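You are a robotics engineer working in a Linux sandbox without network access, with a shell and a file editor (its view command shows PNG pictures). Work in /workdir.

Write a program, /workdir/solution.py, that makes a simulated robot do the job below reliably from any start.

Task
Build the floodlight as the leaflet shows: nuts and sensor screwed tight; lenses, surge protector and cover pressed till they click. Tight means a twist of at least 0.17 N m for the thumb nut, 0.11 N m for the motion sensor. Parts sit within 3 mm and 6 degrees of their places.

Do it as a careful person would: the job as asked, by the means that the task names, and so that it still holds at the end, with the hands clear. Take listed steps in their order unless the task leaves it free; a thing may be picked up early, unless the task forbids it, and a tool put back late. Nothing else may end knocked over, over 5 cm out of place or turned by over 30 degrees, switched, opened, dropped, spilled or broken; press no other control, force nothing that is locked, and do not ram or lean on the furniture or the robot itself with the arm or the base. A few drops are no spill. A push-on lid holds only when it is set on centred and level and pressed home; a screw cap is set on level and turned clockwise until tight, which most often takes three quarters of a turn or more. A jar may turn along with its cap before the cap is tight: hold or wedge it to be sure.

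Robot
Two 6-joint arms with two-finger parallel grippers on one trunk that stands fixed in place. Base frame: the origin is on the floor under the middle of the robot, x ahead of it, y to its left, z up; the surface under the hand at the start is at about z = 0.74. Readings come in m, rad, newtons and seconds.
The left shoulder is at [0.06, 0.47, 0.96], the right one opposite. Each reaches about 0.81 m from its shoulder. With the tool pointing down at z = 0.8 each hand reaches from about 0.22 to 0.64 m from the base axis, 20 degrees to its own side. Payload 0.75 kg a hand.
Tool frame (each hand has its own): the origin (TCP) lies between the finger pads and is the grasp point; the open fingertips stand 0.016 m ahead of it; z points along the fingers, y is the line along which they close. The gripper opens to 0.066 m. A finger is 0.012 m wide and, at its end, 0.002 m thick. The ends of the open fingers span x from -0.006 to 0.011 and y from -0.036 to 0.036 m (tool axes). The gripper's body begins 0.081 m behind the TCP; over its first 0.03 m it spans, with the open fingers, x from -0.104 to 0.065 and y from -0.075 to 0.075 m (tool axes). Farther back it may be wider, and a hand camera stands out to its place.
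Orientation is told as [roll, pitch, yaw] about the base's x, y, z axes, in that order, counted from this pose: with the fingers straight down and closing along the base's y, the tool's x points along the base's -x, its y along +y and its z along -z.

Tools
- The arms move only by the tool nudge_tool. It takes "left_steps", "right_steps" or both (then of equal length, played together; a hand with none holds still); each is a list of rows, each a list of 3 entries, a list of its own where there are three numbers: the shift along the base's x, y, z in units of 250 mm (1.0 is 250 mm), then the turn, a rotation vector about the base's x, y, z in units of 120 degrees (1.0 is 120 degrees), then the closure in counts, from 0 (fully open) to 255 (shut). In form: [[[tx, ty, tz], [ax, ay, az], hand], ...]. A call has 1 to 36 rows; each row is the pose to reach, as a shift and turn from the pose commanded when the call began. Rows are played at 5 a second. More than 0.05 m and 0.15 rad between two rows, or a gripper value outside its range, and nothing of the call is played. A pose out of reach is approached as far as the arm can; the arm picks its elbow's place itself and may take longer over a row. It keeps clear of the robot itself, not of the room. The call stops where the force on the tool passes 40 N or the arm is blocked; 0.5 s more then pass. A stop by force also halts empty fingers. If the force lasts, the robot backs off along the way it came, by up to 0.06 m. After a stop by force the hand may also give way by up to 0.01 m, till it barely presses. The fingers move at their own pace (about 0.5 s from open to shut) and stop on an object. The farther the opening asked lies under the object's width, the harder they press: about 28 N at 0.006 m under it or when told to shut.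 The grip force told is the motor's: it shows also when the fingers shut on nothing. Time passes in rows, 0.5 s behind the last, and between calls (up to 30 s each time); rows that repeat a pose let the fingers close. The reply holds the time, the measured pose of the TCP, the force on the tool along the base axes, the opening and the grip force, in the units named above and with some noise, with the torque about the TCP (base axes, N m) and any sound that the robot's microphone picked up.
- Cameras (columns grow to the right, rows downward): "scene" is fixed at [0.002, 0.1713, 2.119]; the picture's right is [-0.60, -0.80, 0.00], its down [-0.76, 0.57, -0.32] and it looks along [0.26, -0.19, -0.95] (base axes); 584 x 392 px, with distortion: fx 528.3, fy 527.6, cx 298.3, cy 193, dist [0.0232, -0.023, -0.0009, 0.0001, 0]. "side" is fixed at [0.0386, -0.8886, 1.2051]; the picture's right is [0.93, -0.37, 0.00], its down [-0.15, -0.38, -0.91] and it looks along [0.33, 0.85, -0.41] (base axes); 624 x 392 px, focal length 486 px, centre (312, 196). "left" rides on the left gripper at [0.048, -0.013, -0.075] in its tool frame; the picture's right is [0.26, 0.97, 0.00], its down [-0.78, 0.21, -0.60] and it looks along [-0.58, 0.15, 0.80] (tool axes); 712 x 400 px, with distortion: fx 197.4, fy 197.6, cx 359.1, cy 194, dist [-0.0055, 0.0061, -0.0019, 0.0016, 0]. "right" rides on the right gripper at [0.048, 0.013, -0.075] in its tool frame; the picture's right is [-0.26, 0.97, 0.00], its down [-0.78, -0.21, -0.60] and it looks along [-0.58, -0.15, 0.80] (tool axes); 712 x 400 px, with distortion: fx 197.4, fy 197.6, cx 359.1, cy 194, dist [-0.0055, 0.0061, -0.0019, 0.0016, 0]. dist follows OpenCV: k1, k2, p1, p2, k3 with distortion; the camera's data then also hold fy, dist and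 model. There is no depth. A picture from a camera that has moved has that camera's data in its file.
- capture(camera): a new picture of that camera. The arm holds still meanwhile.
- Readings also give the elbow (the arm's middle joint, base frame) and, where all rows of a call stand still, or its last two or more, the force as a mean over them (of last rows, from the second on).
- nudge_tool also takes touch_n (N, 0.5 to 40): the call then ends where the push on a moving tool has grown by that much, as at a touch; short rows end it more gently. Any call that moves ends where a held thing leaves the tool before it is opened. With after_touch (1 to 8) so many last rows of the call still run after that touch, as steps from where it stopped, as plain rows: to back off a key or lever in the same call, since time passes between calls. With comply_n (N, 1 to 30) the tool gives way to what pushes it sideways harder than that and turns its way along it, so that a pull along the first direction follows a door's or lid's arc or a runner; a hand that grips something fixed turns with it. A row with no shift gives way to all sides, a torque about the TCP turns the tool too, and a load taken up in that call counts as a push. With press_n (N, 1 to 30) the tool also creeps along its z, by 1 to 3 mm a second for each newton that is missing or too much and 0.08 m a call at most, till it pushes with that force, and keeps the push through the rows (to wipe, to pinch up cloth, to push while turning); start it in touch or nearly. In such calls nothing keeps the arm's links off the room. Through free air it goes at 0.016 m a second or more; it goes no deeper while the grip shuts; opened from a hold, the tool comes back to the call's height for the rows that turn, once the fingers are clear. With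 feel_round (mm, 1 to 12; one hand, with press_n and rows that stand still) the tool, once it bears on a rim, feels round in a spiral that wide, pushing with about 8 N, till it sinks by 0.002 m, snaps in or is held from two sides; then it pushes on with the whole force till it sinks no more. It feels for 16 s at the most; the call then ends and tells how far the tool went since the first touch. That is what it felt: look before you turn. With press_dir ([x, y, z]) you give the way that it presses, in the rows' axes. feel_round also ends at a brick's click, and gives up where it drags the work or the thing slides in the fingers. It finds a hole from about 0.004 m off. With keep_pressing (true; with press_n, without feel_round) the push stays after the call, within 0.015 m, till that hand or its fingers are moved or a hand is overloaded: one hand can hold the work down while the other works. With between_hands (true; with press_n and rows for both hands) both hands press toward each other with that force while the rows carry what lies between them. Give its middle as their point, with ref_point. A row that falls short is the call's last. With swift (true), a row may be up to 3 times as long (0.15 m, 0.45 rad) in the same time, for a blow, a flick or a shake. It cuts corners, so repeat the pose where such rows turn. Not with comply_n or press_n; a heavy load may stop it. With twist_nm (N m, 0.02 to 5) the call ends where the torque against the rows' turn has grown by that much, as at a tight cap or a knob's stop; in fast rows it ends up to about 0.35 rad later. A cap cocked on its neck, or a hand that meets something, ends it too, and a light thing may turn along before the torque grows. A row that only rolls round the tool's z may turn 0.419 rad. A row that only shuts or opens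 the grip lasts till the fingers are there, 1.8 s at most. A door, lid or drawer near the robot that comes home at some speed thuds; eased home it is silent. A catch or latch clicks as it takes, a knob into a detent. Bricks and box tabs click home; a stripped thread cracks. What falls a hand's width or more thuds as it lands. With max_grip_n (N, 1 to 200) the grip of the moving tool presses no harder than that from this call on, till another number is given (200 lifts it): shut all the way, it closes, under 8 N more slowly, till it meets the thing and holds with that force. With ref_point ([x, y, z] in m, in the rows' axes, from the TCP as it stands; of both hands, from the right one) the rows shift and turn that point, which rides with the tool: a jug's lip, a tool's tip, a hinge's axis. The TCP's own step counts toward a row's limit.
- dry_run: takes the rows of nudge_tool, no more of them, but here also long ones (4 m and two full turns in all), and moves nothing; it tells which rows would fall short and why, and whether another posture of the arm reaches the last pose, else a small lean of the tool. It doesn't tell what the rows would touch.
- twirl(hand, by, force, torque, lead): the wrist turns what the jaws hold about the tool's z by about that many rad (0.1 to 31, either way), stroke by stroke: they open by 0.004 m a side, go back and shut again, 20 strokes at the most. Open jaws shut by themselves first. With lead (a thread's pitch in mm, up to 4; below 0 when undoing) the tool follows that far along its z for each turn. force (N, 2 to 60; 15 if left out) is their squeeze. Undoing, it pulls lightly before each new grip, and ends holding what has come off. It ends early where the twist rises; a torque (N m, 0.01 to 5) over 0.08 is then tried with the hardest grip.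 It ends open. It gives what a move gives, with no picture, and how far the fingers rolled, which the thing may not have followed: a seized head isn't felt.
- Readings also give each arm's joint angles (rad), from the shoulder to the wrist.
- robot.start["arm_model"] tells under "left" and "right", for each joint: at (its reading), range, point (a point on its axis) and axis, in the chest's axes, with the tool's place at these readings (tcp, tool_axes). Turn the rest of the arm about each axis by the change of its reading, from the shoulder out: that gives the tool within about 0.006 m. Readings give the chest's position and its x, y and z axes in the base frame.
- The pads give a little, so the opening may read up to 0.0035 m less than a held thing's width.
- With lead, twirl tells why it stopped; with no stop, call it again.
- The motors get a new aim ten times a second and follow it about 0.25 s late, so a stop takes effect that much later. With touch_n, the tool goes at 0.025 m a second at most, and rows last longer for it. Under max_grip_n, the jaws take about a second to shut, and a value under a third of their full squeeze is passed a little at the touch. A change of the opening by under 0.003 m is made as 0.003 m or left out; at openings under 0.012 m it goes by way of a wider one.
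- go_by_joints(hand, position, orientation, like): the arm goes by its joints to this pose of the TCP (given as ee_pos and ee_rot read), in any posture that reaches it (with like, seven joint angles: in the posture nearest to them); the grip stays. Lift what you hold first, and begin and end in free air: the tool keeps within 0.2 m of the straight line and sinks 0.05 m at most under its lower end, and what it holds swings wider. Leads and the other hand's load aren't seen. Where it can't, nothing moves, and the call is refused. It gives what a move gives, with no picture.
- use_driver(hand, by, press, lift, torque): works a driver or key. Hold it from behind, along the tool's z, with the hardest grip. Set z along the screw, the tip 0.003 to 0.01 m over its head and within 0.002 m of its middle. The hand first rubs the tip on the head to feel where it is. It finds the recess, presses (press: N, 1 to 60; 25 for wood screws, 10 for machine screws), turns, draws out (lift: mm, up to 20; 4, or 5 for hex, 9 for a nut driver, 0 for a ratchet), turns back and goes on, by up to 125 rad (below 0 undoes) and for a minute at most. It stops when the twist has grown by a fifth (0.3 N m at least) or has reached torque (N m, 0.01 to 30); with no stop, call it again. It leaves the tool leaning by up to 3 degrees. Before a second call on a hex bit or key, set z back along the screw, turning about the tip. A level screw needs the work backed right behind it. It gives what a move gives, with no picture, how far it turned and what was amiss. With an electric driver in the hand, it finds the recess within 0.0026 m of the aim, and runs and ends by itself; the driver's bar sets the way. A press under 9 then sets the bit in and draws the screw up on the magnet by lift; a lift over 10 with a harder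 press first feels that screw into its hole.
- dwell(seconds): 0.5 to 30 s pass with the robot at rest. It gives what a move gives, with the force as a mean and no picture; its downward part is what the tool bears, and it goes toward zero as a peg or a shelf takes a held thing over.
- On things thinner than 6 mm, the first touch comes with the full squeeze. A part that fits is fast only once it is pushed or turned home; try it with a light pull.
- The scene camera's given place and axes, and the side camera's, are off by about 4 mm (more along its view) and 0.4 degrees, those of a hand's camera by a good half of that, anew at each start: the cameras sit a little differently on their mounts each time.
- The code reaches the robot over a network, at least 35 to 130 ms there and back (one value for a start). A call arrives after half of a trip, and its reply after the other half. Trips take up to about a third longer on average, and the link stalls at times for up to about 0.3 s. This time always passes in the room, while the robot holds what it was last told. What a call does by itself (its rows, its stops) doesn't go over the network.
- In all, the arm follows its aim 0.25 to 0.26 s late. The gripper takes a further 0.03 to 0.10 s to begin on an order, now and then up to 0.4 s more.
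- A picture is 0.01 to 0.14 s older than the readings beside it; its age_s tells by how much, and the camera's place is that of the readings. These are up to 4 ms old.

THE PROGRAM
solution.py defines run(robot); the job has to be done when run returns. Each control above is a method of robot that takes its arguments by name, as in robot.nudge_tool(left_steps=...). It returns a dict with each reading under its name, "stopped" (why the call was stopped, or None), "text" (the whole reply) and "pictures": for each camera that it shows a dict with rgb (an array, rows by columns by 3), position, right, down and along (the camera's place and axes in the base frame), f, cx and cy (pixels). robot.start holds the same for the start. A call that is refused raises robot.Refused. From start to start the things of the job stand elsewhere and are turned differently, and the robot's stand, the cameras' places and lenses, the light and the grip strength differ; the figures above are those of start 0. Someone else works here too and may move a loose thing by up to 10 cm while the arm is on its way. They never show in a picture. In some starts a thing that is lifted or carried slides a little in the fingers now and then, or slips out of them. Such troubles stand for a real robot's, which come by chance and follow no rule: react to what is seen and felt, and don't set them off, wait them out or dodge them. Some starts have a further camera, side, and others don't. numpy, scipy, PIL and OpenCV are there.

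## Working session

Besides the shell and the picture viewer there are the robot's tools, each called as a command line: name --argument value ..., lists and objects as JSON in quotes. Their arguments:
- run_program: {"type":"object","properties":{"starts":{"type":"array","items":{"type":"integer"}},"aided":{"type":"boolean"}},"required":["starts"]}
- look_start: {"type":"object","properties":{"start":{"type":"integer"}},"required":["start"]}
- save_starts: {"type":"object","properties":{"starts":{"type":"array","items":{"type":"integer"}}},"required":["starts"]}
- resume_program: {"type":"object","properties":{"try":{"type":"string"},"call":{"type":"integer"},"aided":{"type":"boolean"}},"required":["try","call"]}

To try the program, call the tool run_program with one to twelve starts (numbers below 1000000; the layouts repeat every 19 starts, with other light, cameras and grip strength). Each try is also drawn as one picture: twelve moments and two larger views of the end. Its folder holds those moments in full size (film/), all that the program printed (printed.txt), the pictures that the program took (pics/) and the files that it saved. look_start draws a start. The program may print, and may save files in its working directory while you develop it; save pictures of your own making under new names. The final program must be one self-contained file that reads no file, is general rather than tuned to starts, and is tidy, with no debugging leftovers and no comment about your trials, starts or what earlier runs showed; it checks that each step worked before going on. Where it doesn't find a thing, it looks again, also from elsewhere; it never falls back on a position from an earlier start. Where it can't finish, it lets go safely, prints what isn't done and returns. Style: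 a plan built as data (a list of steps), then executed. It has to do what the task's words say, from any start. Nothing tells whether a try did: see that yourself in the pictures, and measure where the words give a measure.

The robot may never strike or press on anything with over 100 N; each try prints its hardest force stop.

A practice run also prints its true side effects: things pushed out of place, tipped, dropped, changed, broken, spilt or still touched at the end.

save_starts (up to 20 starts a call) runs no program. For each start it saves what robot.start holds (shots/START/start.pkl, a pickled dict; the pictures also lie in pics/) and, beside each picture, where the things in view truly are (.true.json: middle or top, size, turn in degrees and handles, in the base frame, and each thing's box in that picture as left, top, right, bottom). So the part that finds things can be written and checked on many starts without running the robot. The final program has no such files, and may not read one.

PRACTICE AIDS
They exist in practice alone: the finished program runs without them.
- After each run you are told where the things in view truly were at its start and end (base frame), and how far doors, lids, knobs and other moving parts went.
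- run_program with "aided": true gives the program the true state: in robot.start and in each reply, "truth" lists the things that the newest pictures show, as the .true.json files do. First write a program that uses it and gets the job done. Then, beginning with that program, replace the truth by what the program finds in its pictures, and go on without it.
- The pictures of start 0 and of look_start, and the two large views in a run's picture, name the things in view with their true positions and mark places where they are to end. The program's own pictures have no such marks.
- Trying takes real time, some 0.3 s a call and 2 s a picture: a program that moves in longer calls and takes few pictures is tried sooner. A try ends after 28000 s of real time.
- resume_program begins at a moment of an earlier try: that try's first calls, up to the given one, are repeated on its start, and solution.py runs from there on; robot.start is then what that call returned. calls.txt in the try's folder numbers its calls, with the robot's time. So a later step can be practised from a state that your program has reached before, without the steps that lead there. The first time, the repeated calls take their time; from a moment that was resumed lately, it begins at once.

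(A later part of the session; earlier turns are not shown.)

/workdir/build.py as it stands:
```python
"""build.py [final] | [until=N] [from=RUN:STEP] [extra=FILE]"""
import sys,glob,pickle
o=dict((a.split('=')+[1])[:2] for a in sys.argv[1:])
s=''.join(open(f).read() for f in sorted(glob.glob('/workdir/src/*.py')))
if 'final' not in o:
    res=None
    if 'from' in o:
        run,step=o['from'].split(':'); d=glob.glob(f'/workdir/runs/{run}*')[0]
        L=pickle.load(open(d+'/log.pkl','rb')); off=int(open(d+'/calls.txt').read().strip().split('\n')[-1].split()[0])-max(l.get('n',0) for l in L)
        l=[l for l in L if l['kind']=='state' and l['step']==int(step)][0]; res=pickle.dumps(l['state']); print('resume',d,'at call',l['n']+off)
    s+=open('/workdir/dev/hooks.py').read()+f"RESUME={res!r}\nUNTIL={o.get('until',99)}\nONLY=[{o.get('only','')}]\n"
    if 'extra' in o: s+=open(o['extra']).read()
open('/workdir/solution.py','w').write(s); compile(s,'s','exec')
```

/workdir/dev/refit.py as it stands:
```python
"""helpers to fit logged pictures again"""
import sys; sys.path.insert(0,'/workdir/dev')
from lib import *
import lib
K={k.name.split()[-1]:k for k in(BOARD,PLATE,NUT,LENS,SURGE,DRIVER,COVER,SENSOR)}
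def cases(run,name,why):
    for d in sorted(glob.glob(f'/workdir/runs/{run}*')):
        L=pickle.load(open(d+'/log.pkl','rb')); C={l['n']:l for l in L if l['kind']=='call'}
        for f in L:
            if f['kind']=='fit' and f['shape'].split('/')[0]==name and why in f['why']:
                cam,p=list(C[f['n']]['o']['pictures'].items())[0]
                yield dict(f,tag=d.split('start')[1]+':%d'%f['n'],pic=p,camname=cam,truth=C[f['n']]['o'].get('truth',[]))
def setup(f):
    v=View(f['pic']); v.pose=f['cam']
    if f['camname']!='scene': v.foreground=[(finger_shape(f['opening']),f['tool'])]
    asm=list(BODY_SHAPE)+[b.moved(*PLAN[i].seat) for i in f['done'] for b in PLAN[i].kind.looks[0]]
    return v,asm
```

```bash
cd /workdir && cat dev/hooks.py dev/drop.py dev/t1.py lg
```

```text
# ---- DEV HOOKS
import pickle, traceback, time as _time
np.set_printoptions(suppress=True, linewidth=200, precision=2)
LOG=[]; TXT=[]; CUR={'calls':0,'truth':[],'clock':0}
def say(*a): TXT.append('%4d %6.1f '%(CUR['calls'],CUR['clock'])+' '.join(('%.2f'%x if isinstance(x,float) else str(x)) for x in a))
SIX=np.array([1,1,1,57.3,57.3,57.3])
class Spy:
    def __init__(s,robot): s.r=robot; s.start=robot.start; s.Refused=robot.Refused
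    def __getattr__(s,name):
        def call(**kw):
            o=getattr(s.r,name)(**kw); CUR['calls']+=1; CUR['clock']=o.get('clock',CUR['clock']); CUR['truth']=o.get('truth',CUR['truth'])
            LOG.append(dict(kind='call',name=name,kw=kw,n=CUR['calls'],o=dict(o,pictures={k:dict(v) for k,v in o['pictures'].items()})))
            extra=[l for l in o['text'].split('\n') if not l.startswith(('clock','left_','right_','chest','left joints','right joints'))]
            if name!='capture':
                n=kw.get('hand') or ('left' if 'left_steps' in kw else 'right'); CUR['F']=np.array(o.get(n+'_mean force',o[n+'_contact_force'])); CUR['T']=o[n+'_torque']; CUR['grip']=o[n+'_grip_force']
                extra=[l for l in extra if not l.startswith('stops so far')]
                if extra: say('  TEXT',name,extra)
            return o
        return call
def true_pose(t): return CUR.get('shift',np.eye(4))@level(t['centre'][0]*1000,t['centre'][1]*1000,t['foot_top_z'][0]*1000,(t['yaw']+90)*DEG)
def true_of(kind,near):
    c=[t for t in CUR['truth'] if t['name'].endswith(kind.name)]
    if not c: return None
    t=min(c,key=lambda t:apart(true_pose(t),near)); return np.r_[true_pose(t)[:3,3]-near[:3,3],t['tilt'],t['yaw']].round(1)
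def wrap(cls,name,after=None,before=None):
    if not hasattr(cls,name): return
    f=getattr(cls,name)
    def g(self,*a,**k):
        if before: before(self,*a,**k)
        r=f(self,*a,**k)
        if after: after(self,r,*a,**k)
        return r
    setattr(cls,name,g)
KINDS_=[BOARD,PLATE,NUT,LENS,SURGE,DRIVER,COVER,SENSOR]
def _name(shape): return next(('%s/%d'%(k.name.split()[-1],i) for k in KINDS_ for i,v in enumerate(k.looks) if v is shape),'body')
def _fit(v,r,shape,frame,cov,scene=(),**k):
    j=CUR['job']
    say('  fit',_name(r.shape),float(r.score),(twist(inverse(frame)@r.pose)*SIX).round(1))
    LOG.append(dict(kind='fit',n=CUR['calls'],why=[f.name for f in traceback.extract_stack()[-7:]],shape=_name(r.shape),frame=frame,cov=cov,pose=r.pose,score=r.score,cam=v.pose,done=[ALL.index(s) for s in j.table.done],scene=[(_name(s),p) for s,p in scene],tool=j.arm and j.arm.tool,opening=j.arm and j.arm.opening,body=j.table.body and j.table.body.pose,mat=j.table.mat and j.table.mat.pose))
ALL=list(PLAN)
wrap(View,'fit',lambda v,r,shape,*a,**k: CUR['job'].arm is None and _fit(v,r,shape,*a,**k))
wrap(View,'find',lambda v,r,looks,g,scene=(),**k: _fit(v,r,None,*g[0],scene))
def _play(a,r,commands,*x,**k): LOG.append(dict(kind='play',n=CUR['calls'],arm=a.name,cmd=commands,q=a.joints.copy(),tool=a.tool))
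wrap(Arm,'play',_play)
def _mj(a,r,*g,**k): say('    mv',a.name[0],a.tool[:3,3].round(),'miss',(difference(a.tool,g[-1])*SIX).round(1),'e',((a.joints-a.command)*1000).round().astype(int))
wrap(Arm,'move',_mj)
def _steer(a,r,goal,point,*x,**k):
    j=CUR['job']; say('    st',k.get('force',''),(-r*[1,1,1,57]).round(1),'e',((a.joints-a.command)*1000).round().astype(int),'F',CUR['F'].round().astype(int),*(['z %.1f'%(j.part()[2,3]-TABLE),'true',true_of(j.held.kind,j.part())] if j.held else []))
wrap(Arm,'steer',_steer)
wrap(Arm,'open',lambda a,r,*x,**k: say('    open',x,a.opening,CUR['grip']))
wrap(Job,'calibrate',lambda j,r,a: say('CAL',a.name,a.errors[:6]/DEG,a.errors[6:9],a.mount[:3,:3]@a.errors[9:12],np.sqrt(np.diag(a.covariance))[6:12]))
wrap(Job,'sight_loose',lambda j,r,t,*a,**k: say('  found',r.pose[:3,3].round(1),'slant %.0f'%(slant(r.pose)/DEG),'true',true_of(t.kind,r.pose)))
wrap(Job,'sight_part',lambda j,r,v,*a: say('  held',j.held.pose[:3,3].round(1),'part',(twist(inverse(j.table.body.pose)@j.part())*SIX).round(1),'true',true_of(j.held.kind,j.part())))
wrap(Job,'visit',None,lambda j,t,a: say(' PICK',t.kind.name,t.pose[:3,3].round(),a.arm.name,'lean',a.lean/DEG,'yaw',heading(a.frame)/DEG+90,'cost',a.cost))
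wrap(Job,'put_down',None,lambda j,f,*a: say(' PUT',f[:3,3]))
def _state(j): return dict(shift=CUR.get('shift',np.eye(4)),body=j.table.body.pose,mat=j.table.mat.pose,rack=j.table.rack.pose,leaflet=j.table.leaflet and j.table.leaflet.pose,done=[PLAN.index(s) for s in j.table.done],arm=j.arm and j.arms.index(j.arm),arms=[{k:(v.copy() if hasattr(v,'copy') else v) for k,v in vars(a).items() if k !='robot'} for a in j.arms])
def true_body():
    t=[t for t in CUR['truth'] if t['name']=='floodlight body']
    return t and (np.round(np.array(t[0]['centre'])*1000),t[0]['yaw'],t[0]['tilt'])
def _spin(a,r,angle):
    j=CUR['job']; say('    turn',float(angle),float(j.turned),'g',CUR['grip'],'w %.1f'%a.opening,'tq',float(r),'e',((a.joints-a.command)*1000).round().astype(int),'at',carry(inverse(j.seat)@a.tool,(0,0,16)).round(1),true_of(j.step.kind,j.seat))
wrap(Arm,'spin',_spin)
def _survey(j,r,kind):
    _loc(j)
    bad=[(t.kind.name,t.pose[:2,3].round()) for t in j.table.loose if CUR['truth'] and (true_of(t.kind,t.pose) is None or np.linalg.norm(true_of(t.kind,t.pose)[:2])>25)]
    say(' SURVEY',len(j.table.loose),'of',len(PLAN)-len(j.table.done),'BAD' if bad else '',bad,'body',(twist(j.table.body.pose)*SIX)[[0,1,5]].round(1),true_body())
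wrap(Job,'survey',_survey)
def _loc(j):
    t=[t for t in j.robot.start.get('truth',[]) if t['name']=='floodlight body']
    if 'shift' not in CUR and t: CUR['shift']=level(*j.table.body.pose[:3,3])@inverse(level(*(np.array(t[0]['centre'][:2])*1000-(0,9)),TABLE))
wrap(Arm,'lower',lambda a,r,*x: say('  LEFT',float(r)))
def _step0(j,s): say('STEP',PLAN.index(s),s.kind.name); LOG.append(dict(kind='state',n=CUR['calls'],step=PLAN.index(s),state=_state(j)))
wrap(Job,'carry_out',lambda j,r,s: say('DONE',s.kind.name,'true',true_of(s.kind,j.table.body.pose@level(*s.seat))),_step0)
wrap(Job,'__init__',None,lambda j,r: CUR.update(job=j))
wrap(Trouble,'__init__',None,lambda t,*a: say('TROUBLE',*a))
_run=run
def _resume(robot):
    S=pickle.loads(RESUME); init=Arm.__init__; saved=iter(S['arms'])
    Arm.__init__=lambda a,robot,name: vars(a).update(next(saved),robot=robot)
    j=Job(robot); Arm.__init__=init
    j.arm=None if S['arm'] is None else j.arms[S['arm']]; j.table.body=Thing(BODY,S['body']); j.table.mat=Thing(MAT,S['mat']); j.table.leaflet=Thing(LEAFLET,S['leaflet']); j.table.rack=Thing(RACK,S['rack']); j.table.done=[PLAN[i] for i in S['done']]
    j.table.assembly+=[b.moved(*s.seat) for s in j.table.done for b in s.kind.looks[0]]; CUR['shift']=S['shift']
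    for s in PLAN[len(j.table.done):]:
        if not j.carry_out(s): break
    j.finish()
def run(robot):
    LOG.clear(); TXT.clear(); CUR.clear(); CUR.update(calls=0,truth=[],clock=0); del PLAN[UNTIL:]
    if ONLY and len(PLAN)==13: PLAN[:]=[PLAN[i] for i in ONLY]
    LOG.append(dict(kind='start',o=dict(robot.start,pictures={k:dict(v) for k,v in robot.start['pictures'].items()})))
    try: (_resume if RESUME else _run)(Spy(robot))
    except Exception: say(traceback.format_exc()); print(traceback.format_exc()[-600:])
    finally:
        pickle.dump(LOG,open('log.pkl','wb')); open('log.txt','w').write('\n'.join(TXT)+'\n'); print('calls',CUR['calls'],'clock',CUR['clock'])

# ---- recovery test: the harness itself opens the fingers once in each step's first carry
ATTEMPTS=6
_get=Spy.__getattr__
def _getattr(s,name):
    call=_get(s,name)
    def faulty(**kw):
        if name!='nudge_tool' or not CUR.pop('arm_drop',0): return call(**kw)
        key=[k for k in kw if k.endswith('_steps')][0]; rows=kw[key]; j=CUR['job']
        k=int(CUR['rng'].integers(1,len(rows))); c=int(255*(1-(j.arm.opening+7)/FULL_OPENING))
        rows=rows[:k]+[[r[0],r[1],c] for r in (rows+rows[-1:]*3)[k:k+3]]
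        call(**{key:rows}); o=call(**{key:[[[0,0,0],[0,0,0],255]]*2}); say('DROP at row',k,'of',len(kw[key]))
        CUR['dropped']=True
        return dict(o,stopped='dropped it')
    return faulty
Spy.__getattr__=_getattr
def _bring(j,frame):
    CUR.setdefault('rng',np.random.default_rng(int(abs(j.arms[0].zero[0])*1e6)))
    if j.step not in CUR.setdefault('had',[]): CUR['had'].append(j.step); CUR['arm_drop']=1
wrap(Job,'bring',None,_bring)
def _landed(j,r):
    if CUR.pop('dropped',0):
        old=CUR.get('places',[]); c=[t for t in CUR['truth'] if t['name'].endswith(j.step.kind.name)]
        t=max(c,key=lambda t:min([np.linalg.norm(np.array(t['centre'])-p) for p in old]+[9]),default=None)
        CUR['land']=t and (carry(inverse(j.table.body.pose),true_pose(t)[:3,3]).round().astype(int).tolist(),t['tilt']); say('LANDED',CUR['land'])
    elif j.step: CUR['places']=[np.array(t['centre']) for t in CUR['truth'] if t['name'].endswith(j.step.kind.name)]
wrap(Job,'overview',_landed)
_print=print
def print(*a):
    if not str(a[0]).startswith('Trouble'): _print(*a)
_carry=Job.carry_out
def _carry_out(j,step):
    n=len(TXT); CUR['land']=None; ok=_carry(j,step); tr=sum('TROUBLE' in t for t in TXT[n:])
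    say('RESULT',ALL.index(step),step.kind.name.split()[-1],CUR['land'],'ok' if ok else 'FAILED',tr)
    if not ok:
        _print('FAILED',step.kind.name,CUR['land']); j.persist(j.let_go)
        j.table.done.append(step)
    return ok or step.kind not in (BOARD,PLATE)
Job.carry_out=_carry_out
from refit import *
V={f['tag']:f for f in pickle.load(open('/workdir/v/visits028.pkl','rb'))}
def scene_of(f,asm): return [(MAT_SHAPE,f['mat']),(asm,f['body'])]+[(RACK_SHAPE,p) for _,p in f['scene'][2:]]
if __name__=='__main__':
  FL=pose(turn=(0,np.pi,0))
  for name,tags,mk,h,grid in (('lens','10:504 10:543 11:856 11:898 24:541 24:578 3:701 9:809 7:577'.split(),lambda r,z,r2:[Block((0,0),r,(0,z),FROSTED,150),Block((0,0),r2,(z-.5,z),150,150),Block((0,0),12,(z,15.3),FROSTED,195)]+dome(12.5,15.3,17.1,FROSTED,3),17.5,[(r,z,r2) for r in(7,7.5,8,8.5) for z in (6.4,) for r2 in (9,9.6,10.2)]),
      ('nut','11:685 7:286 9:481'.split(),lambda r,z,_:[Block((0,0),r,(0,z),(215,160,45),(110,70,12),[((0,0),3.2)]),Block((0,0),12,(z,13),(215,160,45),(110,70,12))],13,[(r,z,0) for r in (6.5,7,7.5,8) for z in (4,5)])):
    for g in grid:
        S=[]
        for t in tags:
            f=V[t]; v,asm=setup(f); x,y,z=f['true']['at']
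            fit=v.fit(mk(*g),level(x,y,z+h/2)@FL,spread(2,2,2,1,1,.01),scene_of(f,asm)); S.append([fit.score,fit.pose[2,3]-z-h/2])
        print(name,g,np.mean(S,0))
#!/bin/bash
# lg RUN [from-step] [to-step] [grep -v pattern]
sed -e 's/  */ /g' -e 's/\[ /[/g' $(ls -d runs/$1 runs/$1* 2>/dev/null | head -1)/log.txt | awk -v a="STEP ${2} " -v b="STEP ${3:-99} " -v all="$2" 'all==""||index($0,a){p=1} index($0,b){exit} p' | grep -Ev "${4:- mv }" | cut -c1-330
```

```bash
cd /workdir && python3 build.py && tail -4 solution.py
```

```text
        pickle.dump(LOG,open('log.pkl','wb')); open('log.txt','w').write('\n'.join(TXT)+'\n'); print('calls',CUR['calls'],'clock',CUR['clock'])
RESUME=None
UNTIL=99
ONLY=[]
```

run_program --starts '[60,61,62,63,64,65,66,67,68,69,70,71]' --aided true

```text
start 60: the program ran to its end; ended at 1114 s after 727 calls; force stops 0; side effects: none; picture: runs/029_start60/film.png
truly, at the start (base frame, m): diode board middle [0.392, 0.252, 0.757], turned 0.0 degrees; lens plate middle [0.392, 0.328, 0.759], turned 0.0 degrees; lamp driver middle [0.423, -0.269, 0.751], turned -42.0 degrees; thumb nut middle [0.254, 0.113, 0.746], turned -46.0 degrees; thumb nut middle [0.237, 0.004, 0.746], turned 136.0 degrees; frosted lens middle [0.309, 0.085, 0.749], turned 141.0 degrees; frosted lens middle [0.29, 0.024, 0.749], turned -33.0 degrees; frosted lens middle [0.244, -0.069, 0.749], turned -103.0 degrees; frosted lens middle [0.303, -0.239, 0.749], turned 100.0 degrees; frosted lens middle [0.313, -0.427, 0.749], turned -40.0 degrees; surge protector middle [0.298, -0.366, 0.752], turned 135.0 degrees; gear cover middle [0.602, -0.333, 0.755], turned 70.0 degrees; motion sensor middle [0.619, -0.183, 0.755], turned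 61.0 degrees; floodlight body middle [0.422, -0.001, 0.766], turned -90.0 degrees; leaflet middle [0.747, 0.079, 0.873], turned -97.0 degrees
truly, at the end (base frame, m): diode board middle [0.37, -0.003, 0.774], turned -87.0 degrees; lens plate middle [0.369, -0.003, 0.779], turned -87.0 degrees; lamp driver middle [0.442, 0.067, 0.774], turned 92.0 degrees; thumb nut middle [0.366, 0.084, 0.788], turned 28.0 degrees; thumb nut middle [0.374, -0.092, 0.788], turned 0.0 degrees; frosted lens middle [0.367, 0.057, 0.785], turned 54.0 degrees; frosted lens middle [0.368, 0.027, 0.785], turned -46.0 degrees; frosted lens middle [0.369, -0.003, 0.785], turned -176.0 degrees; frosted lens middle [0.371, -0.033, 0.785], turned 148.0 degrees; frosted lens middle [0.372, -0.063, 0.785], turned 38.0 degrees; surge protector middle [0.445, 0.005, 0.775], turned -88.0 degrees; gear cover middle [0.443, 0.048, 0.778], turned 92.0 degrees; motion sensor middle [0.448, -0.073, 0.786], turned 107.0 degrees
Trouble: the thumb nut doesn't go in
Trouble: the thumb nut isn't where it was seen
The floodlight is built.
calls 727 clock 1113.5

start 61: the program ran to its end; ended at 1046 s after 704 calls; force stops 0; side effects: none; picture: runs/029_start61/film.png
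truly, at the start (base frame, m): diode board middle [0.392, 0.352, 0.757], turned 0.0 degrees; lens plate middle [0.389, 0.415, 0.759], turned 0.0 degrees; lamp driver middle [0.34, -0.334, 0.751], turned 167.0 degrees; thumb nut middle [0.268, 0.205, 0.746], turned -18.0 degrees; thumb nut middle [0.463, 0.297, 0.746], turned 33.0 degrees; frosted lens middle [0.565, 0.114, 0.749], turned 130.0 degrees; frosted lens middle [0.285, -0.033, 0.749], turned 59.0 degrees; frosted lens middle [0.272, -0.375, 0.749], turned 100.0 degrees; frosted lens middle [0.277, 0.104, 0.749], turned 61.0 degrees; frosted lens middle [0.226, 0.111, 0.749], turned -19.0 degrees; surge protector middle [0.228, -0.029, 0.752], turned -15.0 degrees; gear cover middle [0.43, -0.177, 0.755], turned -87.0 degrees; motion sensor middle [0.415, -0.323, 0.755], turned -106.0 degrees; floodlight body middle [0.422, 0.099, 0.766], turned -90.0 degrees; leaflet middle [0.735, 0.144, 0.873], turned -87.0 degrees
truly, at the end (base frame, m): diode board middle [0.381, 0.093, 0.774], turned -91.0 degrees; lens plate middle [0.382, 0.093, 0.779], turned -91.0 degrees; lamp driver middle [0.457, 0.161, 0.774], turned -90.0 degrees; thumb nut middle [0.381, 0.005, 0.788], turned -54.0 degrees; thumb nut middle [0.382, 0.181, 0.788], turned -35.0 degrees; frosted lens middle [0.382, 0.153, 0.785], turned 70.0 degrees; frosted lens middle [0.381, 0.063, 0.785], turned 43.0 degrees; frosted lens middle [0.381, 0.033, 0.785], turned 165.0 degrees; frosted lens middle [0.382, 0.093, 0.785], turned 30.0 degrees; frosted lens middle [0.382, 0.123, 0.785], turned 86.0 degrees; surge protector middle [0.457, 0.098, 0.775], turned 179.0 degrees; gear cover middle [0.457, 0.141, 0.778], turned -90.0 degrees;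 motion sensor middle [0.456, 0.02, 0.786], turned -58.0 degrees
Trouble: the right arm has stopped in row 9 (right hand): the held thing left the tool; the commanded pose is now the measured one
The floodlight is built.
calls 704 clock 1045.7

start 62: the program ran to its end; ended at 978 s after 677 calls; force stops 0; side effects: none; picture: runs/029_start62/film.png
truly, at the start (base frame, m): diode board middle [0.392, 0.302, 0.757], turned 0.0 degrees; lens plate middle [0.392, 0.378, 0.759], turned 0.0 degrees; lamp driver middle [0.433, -0.215, 0.751], turned 5.0 degrees; thumb nut middle [0.254, 0.284, 0.746], turned -168.0 degrees; thumb nut middle [0.297, -0.192, 0.746], turned 12.0 degrees; frosted lens middle [0.292, -0.012, 0.749], turned 48.0 degrees; frosted lens middle [0.348, -0.231, 0.749], turned -67.0 degrees; frosted lens middle [0.241, -0.092, 0.749], turned 168.0 degrees; frosted lens middle [0.519, -0.25, 0.749], turned -64.0 degrees; frosted lens middle [0.419, -0.13, 0.749], turned 0.0 degrees; surge protector middle [0.506, -0.307, 0.752], turned 105.0 degrees; gear cover middle [0.392, -0.346, 0.755], turned -77.0 degrees; motion sensor middle [0.262, -0.329, 0.755], turned -133.0 degrees; floodlight body middle [0.422, 0.049, 0.766], turned -90.0 degrees; leaflet middle [0.689, 0.148, 0.873], turned -102.0 degrees
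truly, at the end (base frame, m): diode board middle [0.383, 0.04, 0.774], turned -90.0 degrees; lens plate middle [0.383, 0.04, 0.779], turned -91.0 degrees; lamp driver middle [0.459, 0.107, 0.774], turned 90.0 degrees; thumb nut middle [0.384, 0.128, 0.788], turned 156.0 degrees; thumb nut middle [0.382, -0.048, 0.788], turned 5.0 degrees; frosted lens middle [0.384, 0.1, 0.785], turned 18.0 degrees; frosted lens middle [0.383, 0.01, 0.785], turned -22.0 degrees; frosted lens middle [0.384, 0.07, 0.785], turned -148.0 degrees; frosted lens middle [0.382, -0.02, 0.785], turned -5.0 degrees; frosted lens middle [0.383, 0.04, 0.785], turned 44.0 degrees; surge protector middle [0.458, 0.045, 0.775], turned 89.0 degrees; gear cover middle [0.459, 0.087, 0.778], turned -90.0 degrees; motion sensor middle [0.458, -0.033, 0.786], turned 155.0 degrees
The floodlight is built.
calls 677 clock 977.5

start 63: the program ran to its end; ended at 958 s after 654 calls; force stops 0; side effects: none; picture: runs/029_start63/film.png
truly, at the start (base frame, m): diode board middle [0.342, 0.152, 0.757], turned 0.0 degrees; lens plate middle [0.342, 0.228, 0.759], turned 0.0 degrees; lamp driver middle [0.379, -0.382, 0.751], turned 125.0 degrees; thumb nut middle [0.249, -0.259, 0.746], turned -7.0 degrees; thumb nut middle [0.227, -0.049, 0.746], turned 172.0 degrees; frosted lens middle [0.516, -0.166, 0.749], turned 149.0 degrees; frosted lens middle [0.447, 0.094, 0.749], turned 156.0 degrees; frosted lens middle [0.209, -0.311, 0.749], turned 98.0 degrees; frosted lens middle [0.205, -0.252, 0.749], turned -175.0 degrees; frosted lens middle [0.485, -0.216, 0.749], turned -97.0 degrees; surge protector middle [0.311, -0.289, 0.752], turned 40.0 degrees; gear cover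 middle [0.533, -0.348, 0.755], turned -121.0 degrees; motion sensor middle [0.231, -0.43, 0.755], turned 132.0 degrees; floodlight body middle [0.372, -0.101, 0.766], turned -90.0 degrees; leaflet middle [0.666, -0.054, 0.873], turned -88.0 degrees
truly, at the end (base frame, m): diode board middle [0.331, -0.111, 0.774], turned -90.0 degrees; lens plate middle [0.332, -0.112, 0.779], turned -90.0 degrees; lamp driver middle [0.407, -0.044, 0.774], turned -90.0 degrees; thumb nut middle [0.331, -0.2, 0.788], turned -131.0 degrees; thumb nut middle [0.332, -0.024, 0.788], turned 29.0 degrees; frosted lens middle [0.332, -0.082, 0.785], turned 179.0 degrees; frosted lens middle [0.332, -0.052, 0.785], turned 140.0 degrees; frosted lens middle [0.332, -0.172, 0.785], turned -157.0 degrees; frosted lens middle [0.332, -0.112, 0.785], turned -89.0 degrees; frosted lens middle [0.332, -0.142, 0.785], turned -23.0 degrees; surge protector middle [0.406, -0.106, 0.775], turned 90.0 degrees; gear cover middle [0.407, -0.064, 0.778], turned -90.0 degrees; motion sensor middle [0.406, -0.184, 0.786], turned -179.0 degrees; open polybag middle [0.362, 0.86, 0.779]
Trouble: the lens isn't where it was seen
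Trouble: the lens sits askew in the fingers
The floodlight is built.
calls 654 clock 958.4

start 64: the program ran to its end; ended at 935 s after 648 calls; force stops 0; side effects: none; picture: runs/029_start64/film.png
truly, at the start (base frame, m): diode board middle [0.392, 0.252, 0.757], turned 0.0 degrees; lens plate middle [0.39, 0.315, 0.759], turned 3.0 degrees; lamp driver middle [0.397, -0.234, 0.751], turned -64.0 degrees; thumb nut middle [0.279, 0.127, 0.746], turned 25.0 degrees; thumb nut middle [0.254, -0.07, 0.746], turned -15.0 degrees; frosted lens middle [0.273, -0.2, 0.749], turned 50.0 degrees; frosted lens middle [0.519, -0.224, 0.749], turned 79.0 degrees; frosted lens middle [0.263, -0.371, 0.749], turned -162.0 degrees; frosted lens middle [0.244, -0.145, 0.749], turned 88.0 degrees; frosted lens middle [0.244, 0.059, 0.749], turned 62.0 degrees; surge protector middle [0.4, -0.394, 0.752], turned 6.0 degrees; gear cover middle [0.495, -0.327, 0.755], turned -75.0 degrees; motion sensor middle [0.467, -0.223, 0.755], turned -23.0 degrees; floodlight body middle [0.422, -0.001, 0.766], turned -90.0 degrees; leaflet middle [0.714, -0.131, 0.873], turned -81.0 degrees
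truly, at the end (base frame, m): diode board middle [0.383, -0.012, 0.774], turned -91.0 degrees; lens plate middle [0.382, -0.012, 0.779], turned -91.0 degrees; lamp driver middle [0.458, 0.055, 0.774], turned -91.0 degrees; thumb nut middle [0.384, 0.077, 0.788], turned 20.0 degrees; thumb nut middle [0.38, -0.099, 0.788], turned -141.0 degrees; frosted lens middle [0.382, -0.012, 0.785], turned 79.0 degrees; frosted lens middle [0.382, -0.042, 0.785], turned 139.0 degrees; frosted lens middle [0.381, -0.072, 0.785], turned -103.0 degrees; frosted lens middle [0.383, 0.018, 0.785], turned -3.0 degrees; frosted lens middle [0.384, 0.048, 0.785], turned 122.0 degrees; surge protector middle [0.457, -0.007, 0.775], turned 89.0 degrees; gear cover middle [0.458, 0.036, 0.778], turned -91.0 degrees; motion sensor middle [0.456, -0.085, 0.786], turned -3.0 degrees; open polybag middle [0.413, 0.96, 0.779]
The floodlight is built.
calls 648 clock 935.0

start 65: the program ran to its end; ended at 1045 s after 710 calls; force stops 0; side effects: none; picture: runs/029_start65/film.png
truly, at the start (base frame, m): diode board middle [0.392, 0.252, 0.757], turned 0.0 degrees; lens plate middle [0.392, 0.328, 0.759], turned 0.0 degrees; lamp driver middle [0.36, -0.233, 0.751], turned 165.0 degrees; thumb nut middle [0.567, 0.104, 0.746], turned -121.0 degrees; thumb nut middle [0.227, 0.09, 0.746], turned 98.0 degrees; frosted lens middle [0.262, 0.198, 0.749], turned 115.0 degrees; frosted lens middle [0.323, 0.194, 0.749], turned -81.0 degrees; frosted lens middle [0.532, -0.006, 0.749], turned -134.0 degrees; frosted lens middle [0.377, -0.455, 0.749], turned -96.0 degrees; frosted lens middle [0.494, -0.207, 0.749], turned -109.0 degrees; surge protector middle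 [0.241, -0.359, 0.752], turned -65.0 degrees; gear cover middle [0.491, -0.357, 0.755], turned 164.0 degrees; motion sensor middle [0.339, -0.388, 0.755], turned 73.0 degrees; floodlight body middle [0.422, -0.001, 0.766], turned -90.0 degrees; leaflet middle [0.737, -0.024, 0.873], turned -84.0 degrees
truly, at the end (base frame, m): diode board middle [0.384, -0.011, 0.774], turned -90.0 degrees; lens plate middle [0.384, -0.009, 0.779], turned -90.0 degrees; lamp driver middle [0.458, 0.058, 0.774], turned -90.0 degrees; thumb nut middle [0.383, 0.078, 0.788], turned -160.0 degrees; thumb nut middle [0.383, -0.098, 0.788], turned -35.0 degrees; frosted lens middle [0.384, 0.051, 0.785], turned 85.0 degrees; frosted lens middle [0.384, 0.021, 0.785], turned -51.0 degrees; frosted lens middle [0.384, -0.009, 0.785], turned -59.0 degrees; frosted lens middle [0.384, -0.069, 0.785], turned -7.0 degrees; frosted lens middle [0.384, -0.039, 0.785], turned -50.0 degrees; surge protector middle [0.458, -0.004, 0.775], turned 180.0 degrees; gear cover middle [0.458, 0.039, 0.778], turned -90.0 degrees; motion sensor middle [0.458, -0.082, 0.786], turned 106.0 degrees; open polybag middle [0.412, 0.96, 0.779]
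The floodlight is built.
calls 710 clock 1045.4

start 66: the program ran to its end; ended at 995 s after 708 calls; force stops 0; side effects: none; picture: runs/029_start66/film.png
truly, at the start (base frame, m): diode board middle [0.392, 0.352, 0.757], turned 0.0 degrees; lens plate middle [0.392, 0.428, 0.759], turned 0.0 degrees; lamp driver middle [0.3, -0.122, 0.751], turned -44.0 degrees; thumb nut middle [0.237, 0.331, 0.746], turned -44.0 degrees; thumb nut middle [0.549, -0.09, 0.746], turned -89.0 degrees; frosted lens middle [0.248, 0.25, 0.749], turned -136.0 degrees; frosted lens middle [0.265, 0.002, 0.749], turned 116.0 degrees; frosted lens middle [0.437, -0.114, 0.749], turned -105.0 degrees; frosted lens middle [0.378, -0.328, 0.749], turned 88.0 degrees; frosted lens middle [0.549, 0.005, 0.749], turned 133.0 degrees; surge protector middle [0.351, -0.21, 0.752], turned 62.0 degrees; gear cover middle [0.459, -0.209, 0.755], turned -136.0 degrees; motion sensor middle [0.278, -0.28, 0.755], turned -145.0 degrees; floodlight body middle [0.422, 0.099, 0.766], turned -90.0 degrees; leaflet middle [0.711, 0.073, 0.873], turned -81.0 degrees
truly, at the end (base frame, m): diode board middle [0.383, 0.093, 0.774], turned -91.0 degrees; lens plate middle [0.382, 0.092, 0.779], turned -92.0 degrees; lamp driver middle [0.458, 0.159, 0.774], turned -91.0 degrees; thumb nut middle [0.384, 0.181, 0.788], turned 58.0 degrees; thumb nut middle [0.381, 0.005, 0.788], turned -71.0 degrees; frosted lens middle [0.384, 0.152, 0.785], turned 163.0 degrees; frosted lens middle [0.382, 0.092, 0.785], turned 86.0 degrees; frosted lens middle [0.381, 0.062, 0.785], turned -61.0 degrees; frosted lens middle [0.381, 0.032, 0.785], turned 147.0 degrees; frosted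 lens middle [0.383, 0.122, 0.785], turned 87.0 degrees; surge protector middle [0.457, 0.098, 0.775], turned 179.0 degrees; gear cover middle [0.458, 0.14, 0.778], turned -91.0 degrees; motion sensor middle [0.456, 0.02, 0.786], turned -122.0 degrees
The floodlight is built.
calls 708 clock 994.9

start 67: the program ran to its end; ended at 1046 s after 705 calls; force stops 0; side effects: none; picture: runs/029_start67/film.png
truly, at the start (base frame, m): diode board middle [0.392, 0.152, 0.757], turned 0.0 degrees; lens plate middle [0.392, 0.228, 0.759], turned 0.0 degrees; lamp driver middle [0.387, -0.337, 0.751], turned -96.0 degrees; thumb nut middle [0.49, 0.095, 0.746], turned 151.0 degrees; thumb nut middle [0.244, 0.033, 0.746], turned -37.0 degrees; frosted lens middle [0.542, -0.094, 0.749], turned -22.0 degrees; frosted lens middle [0.233, -0.07, 0.749], turned 133.0 degrees; frosted lens middle [0.257, -0.145, 0.749], turned -25.0 degrees; frosted lens middle [0.504, -0.294, 0.749], turned 20.0 degrees; frosted lens middle [0.229, -0.211, 0.749], turned -152.0 degrees; surge protector middle [0.261, -0.491, 0.752], turned 148.0 degrees; gear cover middle [0.475, -0.485, 0.755], turned 111.0 degrees; motion sensor middle [0.511, -0.37, 0.755], turned -165.0 degrees; floodlight body middle [0.422, -0.101, 0.766], turned -90.0 degrees; leaflet middle [0.703, -0.132, 0.873], turned -98.0 degrees
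truly, at the end (base frame, m): diode board middle [0.378, -0.113, 0.774], turned -89.0 degrees; lens plate middle [0.378, -0.114, 0.779], turned -90.0 degrees; lamp driver middle [0.452, -0.045, 0.774], turned -90.0 degrees; thumb nut middle [0.378, -0.026, 0.788], turned 119.0 degrees; thumb nut middle [0.379, -0.202, 0.788], turned -161.0 degrees; frosted lens middle [0.378, -0.084, 0.785], turned 22.0 degrees; frosted lens middle [0.378, -0.054, 0.785], turned 58.0 degrees; frosted lens middle [0.378, -0.114, 0.785], turned 35.0 degrees; frosted lens middle [0.378, -0.174, 0.785], turned 94.0 degrees; frosted lens middle [0.378, -0.144, 0.785], turned 133.0 degrees; surge protector middle [0.453, -0.107, 0.775], turned -180.0 degrees; gear cover middle [0.453, -0.065, 0.778], turned -89.0 degrees; motion sensor middle [0.454, -0.185, 0.786], turned -145.0 degrees; open polybag middle [0.412, 0.86, 0.779]
The floodlight is built.
calls 705 clock 1046.4

start 68: the program ran to its end; ended at 1167 s after 773 calls; force stops 0; side effects: none; picture: runs/029_start68/film.png
truly, at the start (base frame, m): diode board middle [0.392, 0.352, 0.757], turned 0.0 degrees; lens plate middle [0.392, 0.428, 0.759], turned 0.0 degrees; lamp driver middle [0.412, -0.141, 0.751], turned -142.0 degrees; thumb nut middle [0.271, 0.046, 0.746], turned -122.0 degrees; thumb nut middle [0.283, 0.196, 0.746], turned 54.0 degrees; frosted lens middle [0.336, -0.133, 0.749], turned 12.0 degrees; frosted lens middle [0.251, -0.101, 0.749], turned 152.0 degrees; frosted lens middle [0.567, 0.021, 0.749], turned -70.0 degrees; frosted lens middle [0.232, -0.044, 0.749], turned -82.0 degrees; frosted lens middle [0.302, -0.071, 0.749], turned -170.0 degrees; surge protector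 middle [0.427, -0.226, 0.752], turned 105.0 degrees; gear cover middle [0.529, -0.261, 0.755], turned 4.0 degrees; motion sensor middle [0.335, -0.361, 0.755], turned -139.0 degrees; floodlight body middle [0.422, 0.099, 0.766], turned -90.0 degrees
truly, at the end (base frame, m): diode board middle [0.38, 0.093, 0.774], turned -91.0 degrees; lens plate middle [0.379, 0.095, 0.779], turned -91.0 degrees; lamp driver middle [0.456, 0.16, 0.774], turned -91.0 degrees; thumb nut middle [0.378, 0.006, 0.788], turned -133.0 degrees; thumb nut middle [0.382, 0.182, 0.788], turned 31.0 degrees; frosted lens middle [0.378, 0.035, 0.785], turned 55.0 degrees; frosted lens middle [0.378, 0.065, 0.785], turned 120.0 degrees; frosted lens middle [0.381, 0.155, 0.785], turned -131.0 degrees; frosted lens middle [0.38, 0.125, 0.785], turned 35.0 degrees; frosted lens middle [0.379, 0.095, 0.785], turned 174.0 degrees; surge protector middle [0.455, 0.098, 0.775], turned 178.0 degrees; gear cover middle [0.456, 0.14, 0.778], turned 89.0 degrees; motion sensor middle [0.453, 0.02, 0.786], turned -75.0 degrees
Trouble: the lens isn't where it was seen
Trouble: the lamp driver doesn't sit right
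The floodlight is built.
calls 773 clock 1166.6

start 69: the program ran to its end; ended at 1115 s after 830 calls; force stops 0; side effects: none; picture: runs/029_start69/film.png
truly, at the start (base frame, m): diode board middle [0.342, 0.202, 0.757], turned 0.0 degrees; lens plate middle [0.34, 0.269, 0.759], turned 4.0 degrees; lamp driver middle [0.534, -0.103, 0.751], turned 6.0 degrees; thumb nut middle [0.248, 0.033, 0.746], turned 36.0 degrees; thumb nut middle [0.209, 0.097, 0.746], turned 82.0 degrees; frosted lens middle [0.227, -0.238, 0.749], turned 132.0 degrees; frosted lens middle [0.53, -0.016, 0.749], turned 154.0 degrees; frosted lens middle [0.262, -0.362, 0.749], turned -145.0 degrees; frosted lens middle [0.443, -0.306, 0.749], turned -38.0 degrees; frosted lens middle [0.283, -0.485, 0.749], turned -138.0 degrees; surge protector middle [0.342, -0.329, 0.752], turned 171.0 degrees; gear cover middle [0.413, -0.419, 0.755], turned 93.0 degrees; motion sensor middle [0.537, -0.281, 0.755], turned -60.0 degrees; floodlight body middle [0.372, -0.051, 0.766], turned -90.0 degrees; leaflet middle [0.697, -0.072, 0.873], turned -91.0 degrees
truly, at the end (base frame, m): diode board middle [0.323, -0.066, 0.774], turned -93.0 degrees; lens plate middle [0.322, -0.066, 0.779], turned -93.0 degrees; lamp driver middle [0.401, -0.002, 0.774], turned 87.0 degrees; thumb nut middle [0.319, -0.154, 0.788], turned 26.0 degrees; thumb nut middle [0.327, 0.022, 0.788], turned -168.0 degrees; frosted lens middle [0.324, -0.036, 0.785], turned -141.0 degrees; frosted lens middle [0.325, -0.006, 0.785], turned 167.0 degrees; frosted lens middle [0.321, -0.096, 0.785], turned -88.0 degrees; frosted lens middle [0.322, -0.066, 0.785], turned -7.0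 degrees; frosted lens middle [0.319, -0.126, 0.785], turned -50.0 degrees; surge protector middle [0.398, -0.064, 0.775], turned -93.0 degrees; gear cover middle [0.4, -0.022, 0.778], turned 87.0 degrees; motion sensor middle [0.394, -0.142, 0.786], turned -72.0 degrees; open polybag middle [0.363, 0.91, 0.779]
Trouble: the lens sits askew in the fingers
Trouble: the lens isn't where it was seen
Trouble: the lamp driver doesn't sit right
Trouble: the gear cover hasn't clicked home
The floodlight is built.
calls 830 clock 1114.7

start 70: the program ran to its end; ended at 1219 s after 845 calls; force stops 0; side effects: none; picture: runs/029_start70/film.png
truly, at the start (base frame, m): diode board middle [0.392, 0.252, 0.757], turned 0.0 degrees; lens plate middle [0.392, 0.328, 0.759], turned 0.0 degrees; lamp driver middle [0.261, -0.177, 0.751], turned 61.0 degrees; thumb nut middle [0.423, 0.195, 0.746], turned 34.0 degrees; thumb nut middle [0.493, -0.211, 0.746], turned -79.0 degrees; frosted lens middle [0.258, -0.041, 0.749], turned 178.0 degrees; frosted lens middle [0.286, 0.005, 0.749], turned 56.0 degrees; frosted lens middle [0.573, 0.02, 0.749], turned 83.0 degrees; frosted lens middle [0.281, -0.282, 0.749], turned -125.0 degrees; frosted lens middle [0.353, -0.223, 0.749], turned -21.0 degrees; surge protector middle [0.273, -0.428, 0.752], turned -112.0 degrees; gear cover middle [0.475, -0.382, 0.755], turned 30.0 degrees; motion sensor middle [0.513, -0.292, 0.755], turned -170.0 degrees; floodlight body middle [0.422, -0.001, 0.766], turned -90.0 degrees; leaflet middle [0.725, -0.087, 0.873], turned -96.0 degrees
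truly, at the end (base frame, m): diode board middle [0.382, -0.008, 0.774], turned -89.0 degrees; lens plate middle [0.383, -0.008, 0.779], turned -89.0 degrees; lamp driver middle [0.261, -0.177, 0.751], turned 61.0 degrees; thumb nut middle [0.382, 0.08, 0.788], turned -122.0 degrees; thumb nut middle [0.384, -0.096, 0.788], turned -81.0 degrees; frosted lens middle [0.383, -0.038, 0.785], turned -122.0 degrees; frosted lens middle [0.383, -0.008, 0.785], turned 86.0 degrees; frosted lens middle [0.382, 0.022, 0.785], turned 37.0 degrees; frosted lens middle [0.418, -0.198, 0.752], turned 129.0 degrees; frosted lens middle [0.383, -0.068, 0.785], turned 55.0 degrees; surge protector middle [0.273, -0.428, 0.752], turned -112.0 degrees; gear cover middle [0.475, -0.382, 0.755], turned 30.0 degrees; motion sensor middle [0.613, -0.252, 0.755], turned 139.0 degrees; open polybag middle [0.413, 0.96, 0.779]
Trouble: the right arm has stopped in row 6 (right hand): the held thing left the tool; the commanded pose is now the measured one
Trouble: the right arm has stopped in row 16 (right hand): the held thing left the tool; the commanded pose is now the measured one
Trouble: the lens isn't in the fingers
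Trouble: the lens isn't in the fingers
Trouble: the lens isn't in the fingers
Trouble: the lens isn't in the fingers
Trouble: the lens isn't in the fingers
Trouble: the lens sits askew in the fingers
Trouble: the lens hasn't clicked home
Trouble: the lens isn't where it was seen
Trouble: the lens isn't where it was seen
Trouble: the lens isn't in the fingers
Trouble: the table isn't seen
Trouble: the table isn't seen
Trouble: the table isn't seen
Trouble: the table isn't seen
Trouble: the table isn't seen
Trouble: the table isn't seen
Trouble: the table isn't seen
Trouble: the table isn't seen
Trouble: the table isn't seen
Trouble: the table isn't seen
Trouble: the table isn't seen
Trouble: the table isn't seen
Not done: lens, surge protector, lamp driver, gear cover, motion sensor
calls 845 clock 1219.1

start 71: the program ran to its end; ended at 1023 s after 700 calls; force stops 0; side effects: none; picture: runs/029_start71/film.png
truly, at the start (base frame, m): diode board middle [0.392, 0.302, 0.757], turned 0.0 degrees; lens plate middle [0.392, 0.378, 0.759], turned 0.0 degrees; lamp driver middle [0.475, -0.429, 0.751], turned -160.0 degrees; thumb nut middle [0.24, -0.037, 0.746], turned 91.0 degrees; thumb nut middle [0.447, -0.213, 0.746], turned 147.0 degrees; frosted lens middle [0.379, -0.27, 0.749], turned -162.0 degrees; frosted lens middle [0.25, 0.217, 0.749], turned 24.0 degrees; frosted lens middle [0.551, -0.028, 0.749], turned -178.0 degrees; frosted lens middle [0.315, -0.257, 0.749], turned 74.0 degrees; frosted lens middle [0.303, -0.069, 0.749], turned 96.0 degrees; surge protector middle [0.296, -0.204, 0.752], turned 76.0 degrees; gear cover middle [0.377, -0.374, 0.755], turned -92.0 degrees; motion sensor middle [0.614, -0.207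, 0.755], turned 170.0 degrees; floodlight body middle [0.422, 0.049, 0.766], turned -90.0 degrees; leaflet middle [0.7, 0.107, 0.873], turned -90.0 degrees
truly, at the end (base frame, m): diode board middle [0.382, 0.041, 0.774], turned -90.0 degrees; lens plate middle [0.381, 0.041, 0.779], turned -90.0 degrees; lamp driver middle [0.457, 0.109, 0.774], turned -90.0 degrees; thumb nut middle [0.382, 0.128, 0.788], turned -169.0 degrees; thumb nut middle [0.382, -0.048, 0.788], turned 140.0 degrees; frosted lens middle [0.381, -0.019, 0.785], turned -103.0 degrees; frosted lens middle [0.381, 0.101, 0.785], turned -37.0 degrees; frosted lens middle [0.381, 0.071, 0.785], turned -149.0 degrees; frosted lens middle [0.381, 0.011, 0.785], turned 119.0 degrees; frosted lens middle [0.381, 0.041, 0.785], turned 76.0 degrees; surge protector middle [0.457, 0.046, 0.775], turned 0.0 degrees; gear cover middle [0.457, 0.089, 0.778], turned -90.0 degrees; motion sensor middle [0.457, -0.032, 0.786], turned -177.0 degrees
The floodlight is built.
calls 700 clock 1022.6
```

```bash
cd /workdir && ./lg 029_start70 7 99 ' mv | st |fit|open' | head -90
```

```text
 639 926.0 STEP 7 lens
 641 930.4 SURVEY 5 of 6 BAD [('motion sensor', array([418., -206.]))] body [420.3 -15.5 0.4] []
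 641 930.4 PICK lens [572. 12. 740.] left lean -30.00 yaw -45.00 cost 9.41
 643 938.0 found [571.6 10.9 739.9] slant 0 true [1.4 1.4 0.1 0. 83. ]
 645 939.4 found [571.6 11.1 739.7] slant 0 true [1.4 1.3 0.3 0. 83. ]
 652 946.7 PUT [276. 72. 740.]
 657 955.5 LEFT 4.49
 660 959.5 PICK lens [277. 72. 740.] left lean 0.00 yaw -60.00 cost 0.38
 662 962.0 found [276.1 73.2 740.3] slant 0 true [-0.1 -0.8 -0.3 0. 51. ]
 664 963.7 found [276.2 72.9 740.1] slant 0 true [-0.3 -0.5 -0.1 0. 51. ]
 674 974.2 held [0.1 0.2 26.9] part [-39.4 32.7 59.9 -0.9 1.3 -165.1] true [0.7 -0.7 -0.9 1. 37. ]
 676 975.9 held [0.1 0.4 26.9] part [-37.3 29.3 52.2 -0.3 0.1 -165.1] true [0.6 -0.2 -0.2 0. 37. ]
 683 982.6 TEXT nudge_tool ['heard: snap']
 685 984.1 LEFT 1.20
 688 988.8 DONE lens true [0.3 0.1 0. 0. 37. ]
 688 988.8 STEP 8 lens
 701 1009.9 TROUBLE the table isn't seen
 714 1028.7 TROUBLE the table isn't seen
 727 1047.3 TROUBLE the table isn't seen
 740 1066.4 TROUBLE the table isn't seen
 753 1085.2 TROUBLE the table isn't seen
 766 1104.0 TROUBLE the table isn't seen
 779 1123.0 TROUBLE the table isn't seen
 792 1141.6 TROUBLE the table isn't seen
 805 1160.7 TROUBLE the table isn't seen
 818 1179.6 TROUBLE the table isn't seen
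 831 1198.5 TROUBLE the table isn't seen
 844 1217.2 TROUBLE the table isn't seen
 844 1217.2 DONE lens true [0.5 -29.9 0. 0. 37. ]
```

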